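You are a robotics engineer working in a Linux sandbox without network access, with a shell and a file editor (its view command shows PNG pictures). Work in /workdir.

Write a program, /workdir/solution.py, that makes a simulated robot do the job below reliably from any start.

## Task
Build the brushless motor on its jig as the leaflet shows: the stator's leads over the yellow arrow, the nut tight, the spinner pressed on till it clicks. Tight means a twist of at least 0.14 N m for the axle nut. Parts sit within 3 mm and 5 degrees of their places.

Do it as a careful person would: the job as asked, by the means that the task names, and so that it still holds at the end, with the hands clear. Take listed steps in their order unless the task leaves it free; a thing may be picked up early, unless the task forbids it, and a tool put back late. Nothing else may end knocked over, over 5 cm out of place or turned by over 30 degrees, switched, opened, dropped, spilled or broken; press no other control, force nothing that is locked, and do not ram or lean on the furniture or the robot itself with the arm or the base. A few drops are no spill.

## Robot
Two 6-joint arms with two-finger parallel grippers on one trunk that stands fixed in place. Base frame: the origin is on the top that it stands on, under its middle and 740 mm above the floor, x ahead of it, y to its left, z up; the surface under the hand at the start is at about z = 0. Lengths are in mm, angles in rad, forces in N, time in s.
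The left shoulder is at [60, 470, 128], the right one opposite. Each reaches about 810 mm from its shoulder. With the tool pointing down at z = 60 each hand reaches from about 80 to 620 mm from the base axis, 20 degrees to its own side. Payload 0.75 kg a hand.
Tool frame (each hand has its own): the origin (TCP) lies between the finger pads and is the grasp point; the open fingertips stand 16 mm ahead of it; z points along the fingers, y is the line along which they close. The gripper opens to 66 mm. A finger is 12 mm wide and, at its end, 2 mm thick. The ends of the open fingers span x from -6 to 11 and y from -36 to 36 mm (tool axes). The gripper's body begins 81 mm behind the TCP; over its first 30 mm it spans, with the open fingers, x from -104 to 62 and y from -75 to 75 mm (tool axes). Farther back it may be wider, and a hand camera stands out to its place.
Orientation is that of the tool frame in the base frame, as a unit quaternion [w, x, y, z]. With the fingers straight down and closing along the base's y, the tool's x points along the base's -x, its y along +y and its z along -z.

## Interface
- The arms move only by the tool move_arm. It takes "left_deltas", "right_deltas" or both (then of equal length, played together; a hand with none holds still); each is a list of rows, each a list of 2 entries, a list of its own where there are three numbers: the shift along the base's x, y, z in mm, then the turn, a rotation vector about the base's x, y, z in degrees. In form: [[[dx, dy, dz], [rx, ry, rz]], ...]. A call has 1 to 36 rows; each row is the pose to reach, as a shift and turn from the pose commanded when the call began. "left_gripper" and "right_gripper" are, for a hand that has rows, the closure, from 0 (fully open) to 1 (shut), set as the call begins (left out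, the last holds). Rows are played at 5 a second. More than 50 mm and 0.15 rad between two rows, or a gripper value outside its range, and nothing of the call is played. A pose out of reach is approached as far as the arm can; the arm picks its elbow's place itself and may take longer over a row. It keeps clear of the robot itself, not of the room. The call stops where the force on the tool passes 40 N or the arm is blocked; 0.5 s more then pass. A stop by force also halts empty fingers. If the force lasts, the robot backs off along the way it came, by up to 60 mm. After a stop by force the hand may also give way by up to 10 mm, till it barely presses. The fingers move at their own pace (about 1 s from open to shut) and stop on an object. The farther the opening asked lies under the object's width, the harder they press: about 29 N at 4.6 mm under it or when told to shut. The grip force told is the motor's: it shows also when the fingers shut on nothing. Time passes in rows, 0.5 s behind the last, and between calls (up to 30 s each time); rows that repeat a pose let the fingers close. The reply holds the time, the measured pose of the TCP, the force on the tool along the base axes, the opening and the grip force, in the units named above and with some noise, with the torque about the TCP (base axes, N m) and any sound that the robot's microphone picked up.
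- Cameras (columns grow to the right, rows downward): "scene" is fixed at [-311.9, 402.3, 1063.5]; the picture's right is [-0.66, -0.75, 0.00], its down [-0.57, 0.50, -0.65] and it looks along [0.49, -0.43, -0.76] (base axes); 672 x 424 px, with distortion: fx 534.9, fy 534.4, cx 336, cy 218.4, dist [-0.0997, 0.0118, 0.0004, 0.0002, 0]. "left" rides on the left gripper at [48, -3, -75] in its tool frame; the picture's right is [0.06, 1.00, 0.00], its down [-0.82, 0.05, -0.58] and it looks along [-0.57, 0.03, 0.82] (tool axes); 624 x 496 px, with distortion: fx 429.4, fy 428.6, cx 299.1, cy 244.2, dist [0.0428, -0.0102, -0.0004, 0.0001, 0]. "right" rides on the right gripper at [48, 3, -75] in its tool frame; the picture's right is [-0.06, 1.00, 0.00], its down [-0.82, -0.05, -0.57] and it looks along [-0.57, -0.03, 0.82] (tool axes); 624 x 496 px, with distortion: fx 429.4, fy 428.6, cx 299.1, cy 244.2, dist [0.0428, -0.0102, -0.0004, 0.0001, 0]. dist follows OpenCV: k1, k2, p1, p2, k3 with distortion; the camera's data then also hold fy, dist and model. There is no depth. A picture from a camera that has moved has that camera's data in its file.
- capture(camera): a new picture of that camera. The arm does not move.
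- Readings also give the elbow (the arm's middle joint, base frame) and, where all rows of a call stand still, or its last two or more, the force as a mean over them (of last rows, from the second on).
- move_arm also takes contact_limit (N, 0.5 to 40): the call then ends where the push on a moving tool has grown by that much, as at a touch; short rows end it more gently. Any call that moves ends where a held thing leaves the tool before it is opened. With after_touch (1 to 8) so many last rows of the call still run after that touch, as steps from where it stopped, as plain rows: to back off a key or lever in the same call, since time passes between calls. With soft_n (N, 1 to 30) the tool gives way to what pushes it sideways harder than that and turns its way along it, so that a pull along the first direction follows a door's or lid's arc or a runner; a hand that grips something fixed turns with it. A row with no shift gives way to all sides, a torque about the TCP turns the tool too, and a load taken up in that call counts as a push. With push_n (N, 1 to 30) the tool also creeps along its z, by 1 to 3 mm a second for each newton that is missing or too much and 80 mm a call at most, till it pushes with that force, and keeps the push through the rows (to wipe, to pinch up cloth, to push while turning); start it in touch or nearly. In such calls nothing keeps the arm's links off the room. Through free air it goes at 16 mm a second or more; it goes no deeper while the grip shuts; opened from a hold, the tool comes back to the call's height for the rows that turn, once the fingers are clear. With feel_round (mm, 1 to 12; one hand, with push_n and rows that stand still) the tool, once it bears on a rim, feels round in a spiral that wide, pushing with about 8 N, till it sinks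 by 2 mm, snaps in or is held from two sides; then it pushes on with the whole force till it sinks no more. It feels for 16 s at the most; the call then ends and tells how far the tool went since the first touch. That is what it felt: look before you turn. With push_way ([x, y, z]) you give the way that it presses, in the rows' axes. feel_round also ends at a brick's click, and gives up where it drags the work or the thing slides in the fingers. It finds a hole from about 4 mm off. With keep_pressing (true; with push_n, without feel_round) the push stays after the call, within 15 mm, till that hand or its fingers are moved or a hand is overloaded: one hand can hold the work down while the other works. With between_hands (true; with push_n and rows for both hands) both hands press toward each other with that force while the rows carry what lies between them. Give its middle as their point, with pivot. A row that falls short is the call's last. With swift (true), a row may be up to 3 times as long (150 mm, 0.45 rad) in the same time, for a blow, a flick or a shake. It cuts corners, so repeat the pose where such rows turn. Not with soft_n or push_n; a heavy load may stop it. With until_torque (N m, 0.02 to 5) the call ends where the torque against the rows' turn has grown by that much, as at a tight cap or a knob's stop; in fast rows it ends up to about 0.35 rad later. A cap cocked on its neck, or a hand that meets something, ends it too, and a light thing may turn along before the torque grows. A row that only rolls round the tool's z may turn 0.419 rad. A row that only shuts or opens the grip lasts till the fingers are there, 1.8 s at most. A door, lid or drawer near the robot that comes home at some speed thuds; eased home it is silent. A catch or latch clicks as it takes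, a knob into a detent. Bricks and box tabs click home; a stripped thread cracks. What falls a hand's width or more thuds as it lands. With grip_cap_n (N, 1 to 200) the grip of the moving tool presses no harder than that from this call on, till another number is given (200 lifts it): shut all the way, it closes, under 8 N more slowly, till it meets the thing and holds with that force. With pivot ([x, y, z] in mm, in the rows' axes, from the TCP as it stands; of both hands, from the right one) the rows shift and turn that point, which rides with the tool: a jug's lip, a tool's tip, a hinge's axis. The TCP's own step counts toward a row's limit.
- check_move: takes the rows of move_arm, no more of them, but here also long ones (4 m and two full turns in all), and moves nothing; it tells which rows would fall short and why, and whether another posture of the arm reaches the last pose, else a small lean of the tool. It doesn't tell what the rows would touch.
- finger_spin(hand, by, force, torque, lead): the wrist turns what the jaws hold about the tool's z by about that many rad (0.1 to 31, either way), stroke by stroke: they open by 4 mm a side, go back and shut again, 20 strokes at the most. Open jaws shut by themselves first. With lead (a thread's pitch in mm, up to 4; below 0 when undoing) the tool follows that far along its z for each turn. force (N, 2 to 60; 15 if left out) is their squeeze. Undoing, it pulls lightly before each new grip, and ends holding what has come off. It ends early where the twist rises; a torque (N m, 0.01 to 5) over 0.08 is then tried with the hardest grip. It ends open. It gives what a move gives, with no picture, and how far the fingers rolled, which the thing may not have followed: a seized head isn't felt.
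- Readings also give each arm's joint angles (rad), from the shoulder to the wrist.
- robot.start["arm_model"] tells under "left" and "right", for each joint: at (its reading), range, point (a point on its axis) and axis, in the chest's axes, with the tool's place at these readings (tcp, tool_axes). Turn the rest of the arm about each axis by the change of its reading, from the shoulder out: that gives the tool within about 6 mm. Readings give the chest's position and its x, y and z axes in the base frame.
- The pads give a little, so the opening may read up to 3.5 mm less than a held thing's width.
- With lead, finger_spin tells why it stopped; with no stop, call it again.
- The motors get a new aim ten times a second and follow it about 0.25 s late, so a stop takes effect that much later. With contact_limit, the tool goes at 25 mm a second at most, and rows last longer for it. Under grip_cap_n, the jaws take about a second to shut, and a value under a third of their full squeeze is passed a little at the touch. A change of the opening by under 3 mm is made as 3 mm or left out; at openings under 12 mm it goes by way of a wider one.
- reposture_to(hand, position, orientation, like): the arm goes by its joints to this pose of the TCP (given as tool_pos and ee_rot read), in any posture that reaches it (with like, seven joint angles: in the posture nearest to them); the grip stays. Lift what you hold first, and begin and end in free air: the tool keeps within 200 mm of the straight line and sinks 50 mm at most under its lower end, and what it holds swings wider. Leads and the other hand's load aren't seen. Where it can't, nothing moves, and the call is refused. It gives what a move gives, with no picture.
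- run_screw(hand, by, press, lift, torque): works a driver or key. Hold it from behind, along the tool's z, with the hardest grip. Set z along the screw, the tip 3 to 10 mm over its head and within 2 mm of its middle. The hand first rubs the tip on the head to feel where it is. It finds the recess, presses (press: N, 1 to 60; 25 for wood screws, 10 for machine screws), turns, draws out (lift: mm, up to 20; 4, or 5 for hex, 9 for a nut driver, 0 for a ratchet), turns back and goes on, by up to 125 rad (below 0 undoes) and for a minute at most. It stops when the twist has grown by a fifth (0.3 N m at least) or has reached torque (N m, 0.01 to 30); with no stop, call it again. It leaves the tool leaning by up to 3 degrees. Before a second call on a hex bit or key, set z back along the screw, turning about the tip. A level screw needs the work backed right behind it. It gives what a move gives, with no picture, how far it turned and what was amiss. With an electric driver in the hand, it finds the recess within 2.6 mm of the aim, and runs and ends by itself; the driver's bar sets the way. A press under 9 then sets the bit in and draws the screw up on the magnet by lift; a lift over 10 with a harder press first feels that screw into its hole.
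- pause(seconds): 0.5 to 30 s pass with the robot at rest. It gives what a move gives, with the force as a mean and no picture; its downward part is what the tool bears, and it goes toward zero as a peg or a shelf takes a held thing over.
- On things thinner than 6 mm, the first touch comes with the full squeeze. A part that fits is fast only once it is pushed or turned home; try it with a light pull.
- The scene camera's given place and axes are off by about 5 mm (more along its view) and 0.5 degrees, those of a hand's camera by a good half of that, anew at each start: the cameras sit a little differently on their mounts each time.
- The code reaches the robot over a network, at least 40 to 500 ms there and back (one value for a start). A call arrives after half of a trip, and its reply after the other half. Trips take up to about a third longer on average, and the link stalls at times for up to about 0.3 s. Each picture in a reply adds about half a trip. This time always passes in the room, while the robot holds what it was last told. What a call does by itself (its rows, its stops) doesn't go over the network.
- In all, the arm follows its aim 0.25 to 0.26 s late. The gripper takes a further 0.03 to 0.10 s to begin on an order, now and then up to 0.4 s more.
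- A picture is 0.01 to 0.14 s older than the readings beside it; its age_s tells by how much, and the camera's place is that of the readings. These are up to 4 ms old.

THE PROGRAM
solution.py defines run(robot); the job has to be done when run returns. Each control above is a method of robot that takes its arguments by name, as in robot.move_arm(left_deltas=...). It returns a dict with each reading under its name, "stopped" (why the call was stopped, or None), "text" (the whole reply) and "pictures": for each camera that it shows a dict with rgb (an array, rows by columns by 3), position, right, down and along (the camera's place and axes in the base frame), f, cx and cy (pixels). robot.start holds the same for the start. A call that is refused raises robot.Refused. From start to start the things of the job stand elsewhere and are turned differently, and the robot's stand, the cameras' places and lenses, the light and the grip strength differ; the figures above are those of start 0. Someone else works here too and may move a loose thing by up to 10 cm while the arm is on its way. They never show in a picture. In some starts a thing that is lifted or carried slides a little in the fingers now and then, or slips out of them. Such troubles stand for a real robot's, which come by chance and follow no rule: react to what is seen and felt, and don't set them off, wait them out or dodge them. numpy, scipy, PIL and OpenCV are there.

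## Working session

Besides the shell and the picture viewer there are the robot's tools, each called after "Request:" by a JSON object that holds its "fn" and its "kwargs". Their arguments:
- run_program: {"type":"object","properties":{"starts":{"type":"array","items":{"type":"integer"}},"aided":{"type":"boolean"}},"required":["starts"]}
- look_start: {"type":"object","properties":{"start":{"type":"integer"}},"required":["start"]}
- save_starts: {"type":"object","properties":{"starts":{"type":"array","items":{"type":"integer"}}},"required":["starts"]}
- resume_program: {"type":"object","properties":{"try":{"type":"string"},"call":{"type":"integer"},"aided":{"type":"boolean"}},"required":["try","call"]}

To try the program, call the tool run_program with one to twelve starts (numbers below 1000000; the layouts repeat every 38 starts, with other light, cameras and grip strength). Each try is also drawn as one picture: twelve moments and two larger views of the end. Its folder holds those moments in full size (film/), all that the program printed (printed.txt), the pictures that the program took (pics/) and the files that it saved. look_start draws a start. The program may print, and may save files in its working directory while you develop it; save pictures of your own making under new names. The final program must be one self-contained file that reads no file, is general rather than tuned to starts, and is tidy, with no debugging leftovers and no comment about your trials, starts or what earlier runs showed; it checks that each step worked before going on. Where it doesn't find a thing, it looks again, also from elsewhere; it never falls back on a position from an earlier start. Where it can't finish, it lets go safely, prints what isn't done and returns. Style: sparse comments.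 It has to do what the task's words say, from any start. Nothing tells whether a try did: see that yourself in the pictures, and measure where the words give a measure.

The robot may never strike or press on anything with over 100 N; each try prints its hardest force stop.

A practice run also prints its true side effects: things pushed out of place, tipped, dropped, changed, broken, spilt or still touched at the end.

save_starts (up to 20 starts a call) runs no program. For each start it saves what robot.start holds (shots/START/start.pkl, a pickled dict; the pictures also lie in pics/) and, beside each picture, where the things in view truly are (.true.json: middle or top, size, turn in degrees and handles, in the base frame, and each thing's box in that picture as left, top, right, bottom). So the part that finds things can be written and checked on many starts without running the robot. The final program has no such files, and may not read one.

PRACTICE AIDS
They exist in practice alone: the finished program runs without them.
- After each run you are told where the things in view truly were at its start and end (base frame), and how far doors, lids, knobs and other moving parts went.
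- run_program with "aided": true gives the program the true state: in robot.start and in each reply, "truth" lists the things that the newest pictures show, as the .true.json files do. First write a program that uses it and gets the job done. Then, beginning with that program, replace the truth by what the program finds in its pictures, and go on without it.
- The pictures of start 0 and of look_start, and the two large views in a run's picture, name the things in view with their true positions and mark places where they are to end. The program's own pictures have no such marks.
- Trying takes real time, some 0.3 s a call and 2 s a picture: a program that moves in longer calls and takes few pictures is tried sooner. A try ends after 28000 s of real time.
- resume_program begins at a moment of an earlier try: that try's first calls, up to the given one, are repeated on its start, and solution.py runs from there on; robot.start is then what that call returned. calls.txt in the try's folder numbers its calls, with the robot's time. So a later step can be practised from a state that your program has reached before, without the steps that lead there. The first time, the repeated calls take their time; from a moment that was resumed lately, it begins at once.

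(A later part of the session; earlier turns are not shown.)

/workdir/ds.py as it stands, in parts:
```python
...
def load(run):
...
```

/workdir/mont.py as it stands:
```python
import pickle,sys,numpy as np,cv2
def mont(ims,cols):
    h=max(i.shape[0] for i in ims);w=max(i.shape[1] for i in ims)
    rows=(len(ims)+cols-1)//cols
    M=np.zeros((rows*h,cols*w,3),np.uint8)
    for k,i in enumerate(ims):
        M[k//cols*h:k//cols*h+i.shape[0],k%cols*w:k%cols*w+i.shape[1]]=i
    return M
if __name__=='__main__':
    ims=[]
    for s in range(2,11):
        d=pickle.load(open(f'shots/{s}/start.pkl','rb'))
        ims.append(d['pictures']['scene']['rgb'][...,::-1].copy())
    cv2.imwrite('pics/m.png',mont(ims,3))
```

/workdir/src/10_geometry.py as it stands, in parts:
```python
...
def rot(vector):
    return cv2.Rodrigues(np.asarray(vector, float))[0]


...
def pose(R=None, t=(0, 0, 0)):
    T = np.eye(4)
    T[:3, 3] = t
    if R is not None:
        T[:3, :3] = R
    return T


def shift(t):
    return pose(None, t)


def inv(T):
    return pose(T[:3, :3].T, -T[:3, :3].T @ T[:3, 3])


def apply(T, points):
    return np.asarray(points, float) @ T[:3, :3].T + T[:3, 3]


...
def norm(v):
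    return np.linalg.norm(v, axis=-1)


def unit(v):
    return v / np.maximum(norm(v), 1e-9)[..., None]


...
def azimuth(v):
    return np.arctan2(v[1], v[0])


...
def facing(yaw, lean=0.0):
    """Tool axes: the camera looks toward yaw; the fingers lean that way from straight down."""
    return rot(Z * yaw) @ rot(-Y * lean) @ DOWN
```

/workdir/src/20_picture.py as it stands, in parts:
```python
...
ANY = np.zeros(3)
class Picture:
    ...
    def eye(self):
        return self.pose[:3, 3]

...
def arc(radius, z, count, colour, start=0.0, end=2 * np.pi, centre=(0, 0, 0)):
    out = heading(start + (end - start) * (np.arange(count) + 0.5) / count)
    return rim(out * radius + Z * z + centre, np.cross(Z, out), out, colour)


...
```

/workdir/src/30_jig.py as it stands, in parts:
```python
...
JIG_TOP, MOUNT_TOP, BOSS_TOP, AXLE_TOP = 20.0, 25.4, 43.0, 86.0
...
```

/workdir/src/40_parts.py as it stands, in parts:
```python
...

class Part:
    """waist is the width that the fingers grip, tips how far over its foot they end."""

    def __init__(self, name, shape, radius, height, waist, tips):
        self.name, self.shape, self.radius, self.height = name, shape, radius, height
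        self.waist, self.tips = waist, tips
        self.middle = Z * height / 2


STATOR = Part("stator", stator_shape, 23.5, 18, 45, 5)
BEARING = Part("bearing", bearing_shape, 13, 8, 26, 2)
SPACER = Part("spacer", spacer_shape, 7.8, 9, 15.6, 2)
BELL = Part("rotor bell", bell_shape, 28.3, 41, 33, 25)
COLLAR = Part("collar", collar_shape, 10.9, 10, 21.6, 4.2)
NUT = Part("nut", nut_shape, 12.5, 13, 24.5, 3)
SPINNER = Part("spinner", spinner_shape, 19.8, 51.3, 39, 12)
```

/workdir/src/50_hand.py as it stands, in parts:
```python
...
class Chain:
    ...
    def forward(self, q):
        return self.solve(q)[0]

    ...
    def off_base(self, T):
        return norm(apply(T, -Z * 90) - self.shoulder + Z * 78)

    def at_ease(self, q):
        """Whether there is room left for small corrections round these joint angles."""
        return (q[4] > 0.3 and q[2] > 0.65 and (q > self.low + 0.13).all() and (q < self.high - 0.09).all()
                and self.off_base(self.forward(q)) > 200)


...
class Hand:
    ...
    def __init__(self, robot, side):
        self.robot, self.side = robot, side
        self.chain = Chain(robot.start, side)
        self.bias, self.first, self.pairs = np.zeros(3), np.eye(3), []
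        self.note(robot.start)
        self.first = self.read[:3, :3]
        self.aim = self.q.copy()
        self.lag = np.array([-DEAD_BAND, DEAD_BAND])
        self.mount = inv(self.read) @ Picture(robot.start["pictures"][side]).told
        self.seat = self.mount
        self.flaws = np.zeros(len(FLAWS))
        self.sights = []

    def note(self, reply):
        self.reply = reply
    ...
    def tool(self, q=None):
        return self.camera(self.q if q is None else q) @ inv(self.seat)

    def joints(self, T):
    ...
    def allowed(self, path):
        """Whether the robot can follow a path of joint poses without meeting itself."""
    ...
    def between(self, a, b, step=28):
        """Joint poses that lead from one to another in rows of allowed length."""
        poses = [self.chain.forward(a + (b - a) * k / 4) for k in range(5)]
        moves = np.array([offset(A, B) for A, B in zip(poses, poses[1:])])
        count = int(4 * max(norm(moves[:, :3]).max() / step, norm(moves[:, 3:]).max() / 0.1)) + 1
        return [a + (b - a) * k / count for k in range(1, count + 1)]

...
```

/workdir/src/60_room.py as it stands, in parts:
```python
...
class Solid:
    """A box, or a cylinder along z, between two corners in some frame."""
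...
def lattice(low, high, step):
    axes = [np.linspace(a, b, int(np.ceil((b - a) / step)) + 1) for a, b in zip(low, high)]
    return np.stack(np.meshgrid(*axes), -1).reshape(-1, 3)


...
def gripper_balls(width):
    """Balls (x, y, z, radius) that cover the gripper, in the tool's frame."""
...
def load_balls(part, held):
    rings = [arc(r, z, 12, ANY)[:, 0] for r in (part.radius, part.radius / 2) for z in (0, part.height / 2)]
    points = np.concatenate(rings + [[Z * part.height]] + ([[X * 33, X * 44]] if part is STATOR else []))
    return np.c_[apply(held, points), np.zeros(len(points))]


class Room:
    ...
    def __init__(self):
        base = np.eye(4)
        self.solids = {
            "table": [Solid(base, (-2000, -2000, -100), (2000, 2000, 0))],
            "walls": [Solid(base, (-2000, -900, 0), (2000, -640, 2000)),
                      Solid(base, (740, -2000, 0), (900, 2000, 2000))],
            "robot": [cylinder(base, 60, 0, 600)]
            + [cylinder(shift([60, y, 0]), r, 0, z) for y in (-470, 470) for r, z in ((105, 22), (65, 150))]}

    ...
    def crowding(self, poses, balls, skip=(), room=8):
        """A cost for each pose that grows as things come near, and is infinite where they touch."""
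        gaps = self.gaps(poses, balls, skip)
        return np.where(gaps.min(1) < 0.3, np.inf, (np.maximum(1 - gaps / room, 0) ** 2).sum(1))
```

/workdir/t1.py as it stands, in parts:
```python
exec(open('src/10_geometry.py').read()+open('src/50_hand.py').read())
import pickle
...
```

View /workdir/pics/m.png

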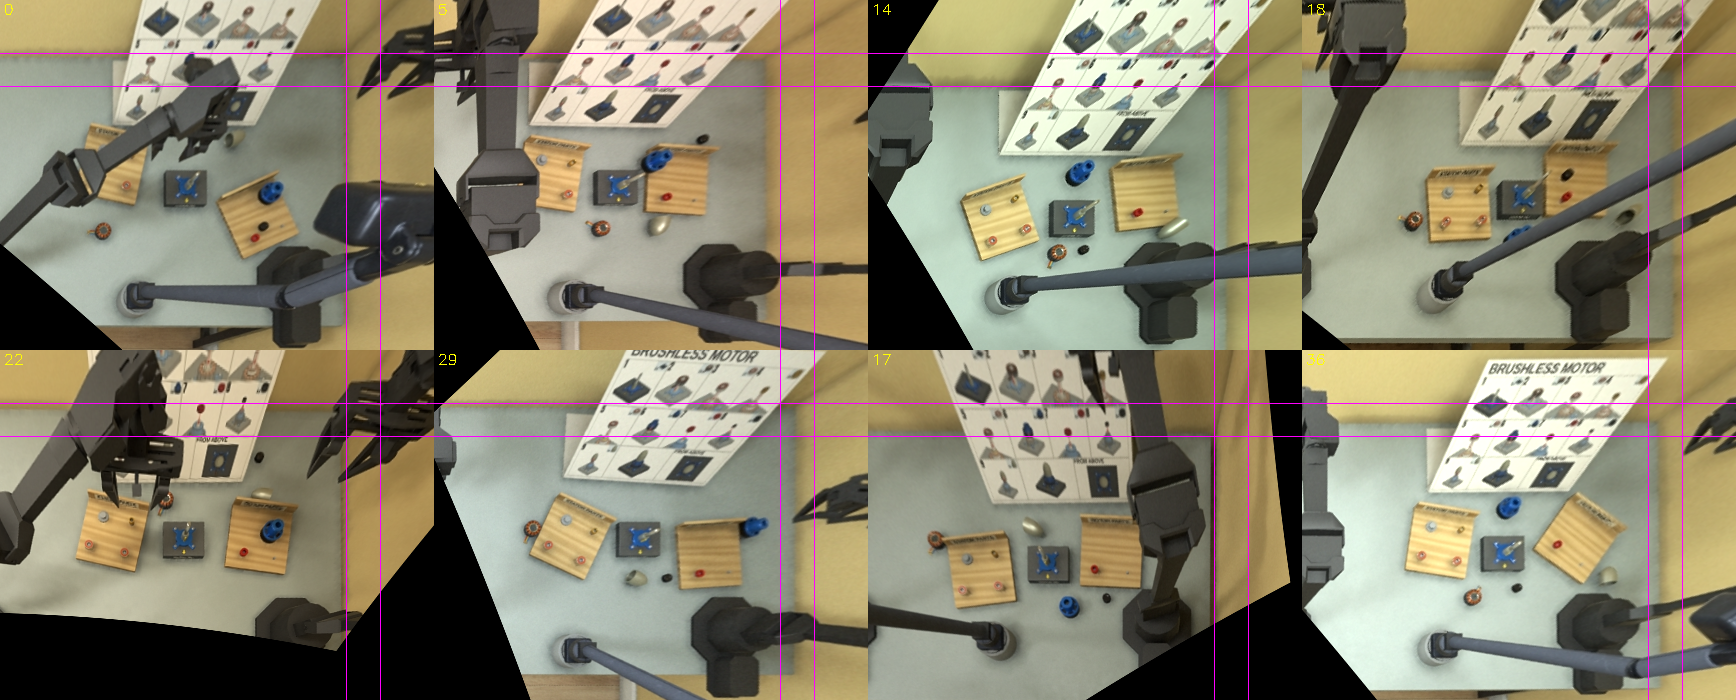

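```bash
cd /workdir
python3 - <<'E'
def sub(f,a,b):
    s=open(f).read(); assert s.count(a)==1,(f,a,s.count(a)); open(f,'w').write(s.replace(a,b))
s=open('src/40_parts.py').read()
s=s[:s.index('class Part:')]+'''class Part:
    """waist is the width that the fingers grip, tips how far over its foot they end, seat its foot's height."""

    def __init__(self, name, shape, radius, height, waist, tips, seat):
        self.name, self.shape, self.radius, self.height = name, shape, radius, height
        self.waist, self.tips, self.seat = waist, tips, seat
        self.middle = Z * height / 2


STATOR = Part("stator", stator_shape, 23.5, 18, 46, 6.5, 25.4)
LOWER_BEARING = Part("lower bearing", bearing_shape, 13, 8, 26, 2.5, 43)
SPACER = Part("spacer", spacer_shape, 7.8, 9, 15.6, 2.5, 51)
UPPER_BEARING = Part("upper bearing", bearing_shape, 13, 8, 26, 2.5, 60)
BELL = Part("rotor bell", bell_shape, 28.3, 41, 33, 25, 29.4)
COLLAR = Part("collar", collar_shape, 10.9, 10, 21.6, 4.2, 68.4)
NUT = Part("nut", nut_shape, 12.5, 13, 24.5, 3, 79)
SPINNER = Part("spinner", spinner_shape, 19.8, 51.3, 39, 7, 66)
PARTS = [STATOR, LOWER_BEARING, SPACER, UPPER_BEARING, BELL, COLLAR, NUT, SPINNER]
'''
open('src/40_parts.py','w').write(s)
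sub('src/50_hand.py','self.off_base(self.forward(q)) > 200','self.off_base(self.forward(q)) > 190')
sub('src/50_hand.py','''        self.sights = []
''','''        self.sights = []
        self.part = self.held = None
''')
sub('src/60_room.py','''            "walls": [Solid(base, (-2000, -900, 0), (2000, -640, 2000)),
                      Solid(base, (740, -2000, 0), (900, 2000, 2000))],
''','')
E
cat > src/65_moves.py <<'E'


# ---------------------------------------------------------------- planning moves

HOVER = 36.0
PAD = 3.6  # The middle of the finger pads lies this far toward the camera from the tool's axis.


def within_reach(hand, T):
    """Joints for a pose, or for one a little nearer to or farther from the shoulder."""
    outward = unit((T[:3, 3] - hand.chain.shoulder) * [1, 1, 0])
    for change in (0, -15, 15, -35, 35, -70, 70, -120):
        q = hand.joints(shift(outward * change) @ T)
        if q is not None:
            return q
    return None


def twist(hand, tools):
    """How far the wrist has to roll for these tool poses."""
    outward = unit((tools[..., :3, 3] - hand.chain.shoulder) * [1, 1, 0])
    return np.arccos(np.clip((tools[..., :3, 1] * np.cross(Z, outward)).sum(-1), -1, 1))


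def slant(tools):
    return np.arccos(np.clip(-tools[..., 2, 2], -1, 1))


def comfortable(hand, tools):
    return all(q is not None and hand.chain.at_ease(q) for q in map(hand.joints, tools))


def route(hand, room, goal, onward=()):
    """A clear path of joint poses to a goal, as low as it can be; None if there is none."""
    balls = gripper_balls(round(hand.width))
    if hand.part:
        balls = np.concatenate([balls, load_balls(hand.part, hand.held)])
    now, end, beyond = hand.tool(), hand.joints(goal), [hand.joints(T) for T in onward]
    if any(q is None for q in [end, *beyond]):
        return None
    middle = pose(facing(0), [290, 0.5 * hand.chain.shoulder[1], 230])
    ways = [(height, []) for height in (0, 85, 118, 150, 200, 260)] + [(170, [middle])]
    for height, detour in ways[int(norm(goal[:2, 3] - now[:2, 3]) > 70):]:
        raised = [[shift(Z * (height - T[2, 3])) @ T] if T[2, 3] < height - 5 else [] for T in (now, goal)]
        stops = [hand.q, *(within_reach(hand, T) for T in raised[0] + detour + raised[1]), end]
        if any(q is None for q in stops):
            continue
        legs = list(zip(stops, stops[1:]))
        poses = np.array([now] + [hand.tool(q) for a, b in legs for q in hand.between(a, b, 10)])
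        gaps = room.gaps(poses, balls)
        needed = [gaps[k] - 1 + 0.25 * norm(poses[:, :3, 3] - poses[k, :3, 3])[:, None] for k in (0, -1)]
        if (gaps >= np.minimum(12, np.minimum(*needed))).all():
            path = [q for a, b in legs for q in [a] + hand.between(a, b)][1:]
            if hand.allowed(path + beyond):
                return path
    return None


def viewpoint(hand, target, turn, lean, distance):
    """The tool pose from which the camera sees a target just beyond the fingertips."""
    R = facing(azimuth(target - hand.chain.shoulder) + turn, lean)
    return pose(R, target - R @ (hand.seat[:3, 3] + distance * np.array([-0.45, 0, 0.893])))


def grasps(part, T):
    """Tool poses in the frame of a part at T that come from above, with a cost for each."""
    up = T[2, :3]
    if abs(up[2]) > 0.87:
        yaws, reach = np.radians(np.arange(5, 360, 10)), 3
    else:
        yaws = azimuth(up) + np.radians([0, 12, -12, 24, -24, 180, 168, 192, 156, 204])
        reach = 0.35 * part.radius
    found = []
    for yaw in yaws:
        for lean in np.radians(np.arange(-180, 180, 7.5)):
            R = facing(yaw, lean)
            if up @ R[:, 2] > -0.6 or up[2] > 0.87 and abs(lean) > 0.8:
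                continue
            height = min(part.tips + 3 + 4 * abs(np.sin(lean)), part.height - 3 * (abs(lean) > 0.8))
            if up[2] < -0.87:
                height = min(height, part.height / 2)
            pad = np.array([0 if part is NUT and lean == 0 else PAD, 0, 16 - reach])
            cost = 4 * np.arccos(min(1, -up @ R[:, 2])) ** 2 + 12 * (up @ R[:, 1]) ** 2
            found.append((pose(R, Z * height - R @ pad), cost + (part is STATOR and abs(R[0, 1]) > 0.8)))
    return np.array([G for G, _ in found]), np.array([cost for _, cost in found])


def spun(T, count=24):
    return np.array([T @ pose(rot(Z * 2 * np.pi * k / count)) for k in range(count)])


class OnAxle:
    """The poses in which a part can end on the axle."""

    def __init__(self, jig, part):
        poses = spun(jig @ shift(Z * part.seat))
        self.poses = poses[[len(poses) // 2]] if part is STATOR else poses
        self.rise = max(AXLE_TOP, NUT.seat + NUT.height * (part is SPINNER)) + 14 - part.seat
        self.steepest = 0.1 if part is NUT else 1.45 if part is SPINNER else 1.0

    def ends(self, held):
        return self.poses


class SetAside:
    """Poses in which a part can rest on free spots, standing or else lying."""
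    rise, steepest = 30, 1.0

    def __init__(self, part, spots, lying):
        self.part, self.spots, self.lying = part, spots, lying

    def ends(self, held):
        if not self.lying:
            return np.concatenate([spun(spot, 8) for spot in self.spots])
        up = unit(-inv(held)[:3, 2] * [1, 1, 0])
        laid = pose(np.array([Z, np.cross(up, Z), up]), Z * self.part.radius) @ shift(-self.part.middle)
        return self.spots @ laid


def best_place(hand, room, part, held, goal):
    """The cheapest of a goal's poses that the hand can take a part down to, and its cost."""
    places = goal.ends(held)
    places = places[slant(places @ inv(held)) < goal.steepest]
    tools = places @ inv(held)
    if len(tools):
        costs = room.crowding(shift(Z * 2.5) @ tools, gripper_balls(round(part.waist + 6)), [part])
        costs += 0.5 * twist(hand, tools) ** 2 + 4 * slant(tools) ** 2
        for k in np.argsort(costs)[:min(40, np.isfinite(costs).sum())]:
            if comfortable(hand, [shift(Z * up) @ tools[k] for up in (-3, goal.rise)]):
                return places[k], costs[k]
    return None, np.inf


def best_grasps(hand, room, part, T, goal):
    """Grasps that are clear and in reach at both ends, as (cost, grasp, opening), best first."""
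    choices, base_costs = grasps(part, T)
    useful = [slant(goal.ends(inv(G))[:1] @ G)[0] < goal.steepest - 0.05 for G in choices]
    choices, base_costs = choices[useful], base_costs[useful]
    tools, options, found = T @ choices, [], []
    for spare, extra in ((15, 0), (9, 1.5)) if len(tools) else ():
        opening = min(66, round(part.waist + spare))
        costs = base_costs + extra + 0.15 * twist(hand, tools) ** 2
        for back in (0, 15, HOVER):
            costs = costs + room.crowding(tools @ shift(-Z * back), gripper_balls(opening), [part]) / 2
        options += [(cost, G, opening) for cost, G in zip(costs, choices) if cost < np.inf]
    for cost, G, opening in sorted(options, key=lambda option: option[0]):
        if comfortable(hand, [T @ G, T @ G @ shift(-Z * HOVER), shift(Z * 30) @ T @ G]):
            cost += best_place(hand, room, part, inv(G), goal)[1]
            if cost < np.inf:
                found.append((cost, G, opening))
            if len(found) == 12:
                break
    return sorted(found, key=lambda option: option[0])


def free_spots(hand, room, part, lying):
    """Clear places on the table or a board that a hand can reach, and the right one take a part from."""
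    ground = lattice((140, -540, 0), (500, 140, 0), 12)
    width = {STATOR: 44, SPINNER: 32}.get(part, part.radius + 4)
    points = [ground + Z * z for z in {0, *(BOARD_TOP for _ in room.boards)}]
    points = np.concatenate([P[room.supports(P, width)] for P in points])
    spots = np.array([shift(P) for P in points])
    ring = np.concatenate([arc(r, z, 10, ANY)[:, 0] for r in (width, width / 2, 1) for z in (6, 22)])
    gaps = room.gaps(spots, np.c_[ring, np.zeros(len(ring))], ["table", "boards", part]).min(1)
    far = np.maximum(norm(points[:, :2] - hand.chain.shoulder[:2]), norm(points[:, :2] - RIGHT_SHOULDER))
    costs = np.maximum(1 - gaps / 45, 0) * 3 + (np.maximum(abs(far - 400) - 90, 0) / 80) ** 2
    chosen = []
    for k in np.argsort(np.where(gaps > 8, costs, np.inf))[:(gaps > 8).sum()]:
        if all(norm(points[k] - spot[:3, 3]) > 45 for spot in chosen):
            chosen.append(spots[k])
        if len(chosen) == 5:
            break
    if not lying or not chosen:
        return np.array(chosen)
    spots = np.concatenate([spun(spot, 12) for spot in chosen])
    tools = spots @ pose(facing(np.pi, 0.75), Z * (part.radius + 12))
    near = norm(apply(np.eye(4), (tools @ [0, 0, -200, 1])[:, :2] @ np.eye(2, 3))[:, :2] - RIGHT_SHOULDER)
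    clear = room.gaps(tools, gripper_balls(round(part.waist + 15)), ["table", "boards", part]).min(1) > 8
    return spots[clear & (near > 230) & (near < 520)]
E
python3 - <<'E'
def sub(f,a,b):
    s=open(f).read(); assert s.count(a)==1,(f,a,s.count(a)); open(f,'w').write(s.replace(a,b))
sub('/workdir/src/65_moves.py','norm(apply(np.eye(4), (tools @ [0, 0, -200, 1])[:, :2] @ np.eye(2, 3))[:, :2] - RIGHT_SHOULDER)','norm((tools @ [0, 0, -200, 1])[:, :2] - RIGHT_SHOULDER)')
E
python3 - <<'E'
import pickle,glob,json
print(json.load(open('/workdir/shots/0/pics/000_scene.true.json')) if glob.glob('/workdir/shots/0/pics/000_scene.true.json') else glob.glob('/workdir/shots/0/*/*'))
E
cat tab.py; cd /workdir; python3 fv.py 2 1.4 011_start13:5 8 | cat
```

```text
{'time_s': 0.0, 'things': [{'name': 'wound stator', 'centre': [205.0, 102.0, 9.0], 'size': [44.0, 66.0, 18.0], 'yaw': 179.0, 'tilt': 0, 'foot_top_z': [0.0, 18.0], 'box': [270, 313, 298, 338]}, {'name': 'ball bearing', 'centre': [353.0, 131.0, 23.0], 'size': [25.0, 25.0, 8.0], 'yaw': -102.0, 'tilt': 0, 'foot_top_z': [19.0, 27.0]}, {'name': 'ball bearing', 'centre': [331.0, 28.0, 23.0], 'size': [25.0, 25.0, 8.0], 'yaw': -102.0, 'tilt': 0, 'foot_top_z': [19.0, 27.0], 'box': [270, 264, 281, 275]}, {'name': 'brass spacer', 'centre': [423.0, 8.0, 24.0], 'size': [15.0, 15.0, 9.0], 'yaw': -102.0, 'tilt': 0, 'foot_top_z': [19.0, 28.0]}, {'name': 'rotor bell', 'centre': [309.0, -390.0, 33.0], 'size': [54.0, 54.0, 41.0], 'yaw': -103.0, 'tilt': 0, 'foot_top_z': [12.0, 53.0], 'box': [395, 177, 417, 200]}, {'name': 'axle collar', 'centre': [179.0, -348.0, 22.0], 'size': [20.0, 20.0, 10.0], 'yaw': -65.0, 'tilt': 0, 'foot_top_z': [17.0, 28.0], 'box': [427, 221, 436, 229]}, {'name': 'axle nut', 'centre': [215.0, -375.0, 19.0], 'size': [25.0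, 24.0, 13.0], 'yaw': 170.0, 'tilt': 0, 'foot_top_z': [12.0, 25.0], 'box': [423, 208, 433, 218]}, {'name': 'spinner cap', 'centre': [476.0, -298.0, 19.0], 'size': [38.0, 38.0, 51.0], 'yaw': -69.0, 'tilt': 91, 'foot_top_z': [-1.0, 38.0], 'box': [328, 165, 346, 185]}, {'name': 'stator parts board', 'centre': [395.0, 65.0, 17.0], 'size': [180.0, 190.0, 34.0], 'yaw': -102.0, 'tilt': 0, 'foot_top_z': [0.0, 34.0], 'box': [197, 227, 298, 302]}, {'name': 'motor jig', 'centre': [330.0, -150.0, 43.0], 'size': [120.0, 100.0, 85.0], 'yaw': -90.0, 'tilt': 0, 'foot_top_z': [0.0, 85.0], 'box': [302, 209, 363, 260]}, {'name': 'rotor parts board', 'centre': [248.0, -365.0, 17.0], 'size': [180.0, 190.0, 34.0], 'yaw': -65.0, 'tilt': 0, 'foot_top_z': [0.0, 34.0], 'box': [370, 171, 460, 248]}, {'name': 'motor leaflet', 'centre': [619.0, -150.0, 133.0], 'size': [420.0, 193.0, 265.0], 'yaw': -90.0, 'tilt': 0, 'foot_top_z': [0.0, 265.0], 'box': [166, 56, 344, 233]}]}
import json,pickle
for s in range(38):
    T={}
    seen=[]
    for c in ['scene','left','right']:
        for t in json.load(open(f'shots/{s}/pics/000_{c}.true.json'))['things']:
            k=(t['name'],tuple(t['centre']))
            T[k]=t
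    d=pickle.load(open(f'shots/{s}/start.pkl','rb'))
    print('---',s,d['left_tool_pos'],d['right_tool_pos'],d['pictures']['scene']['position'], d['chest position'])
    print('; '.join(f"{t['name'].replace('parts board','B')} {[int(x) for x in t['centre']]} y{t['yaw']:.0f}"+(f" T{t['tilt']}" if t['tilt'] else '') for k,t in T.items()))
```

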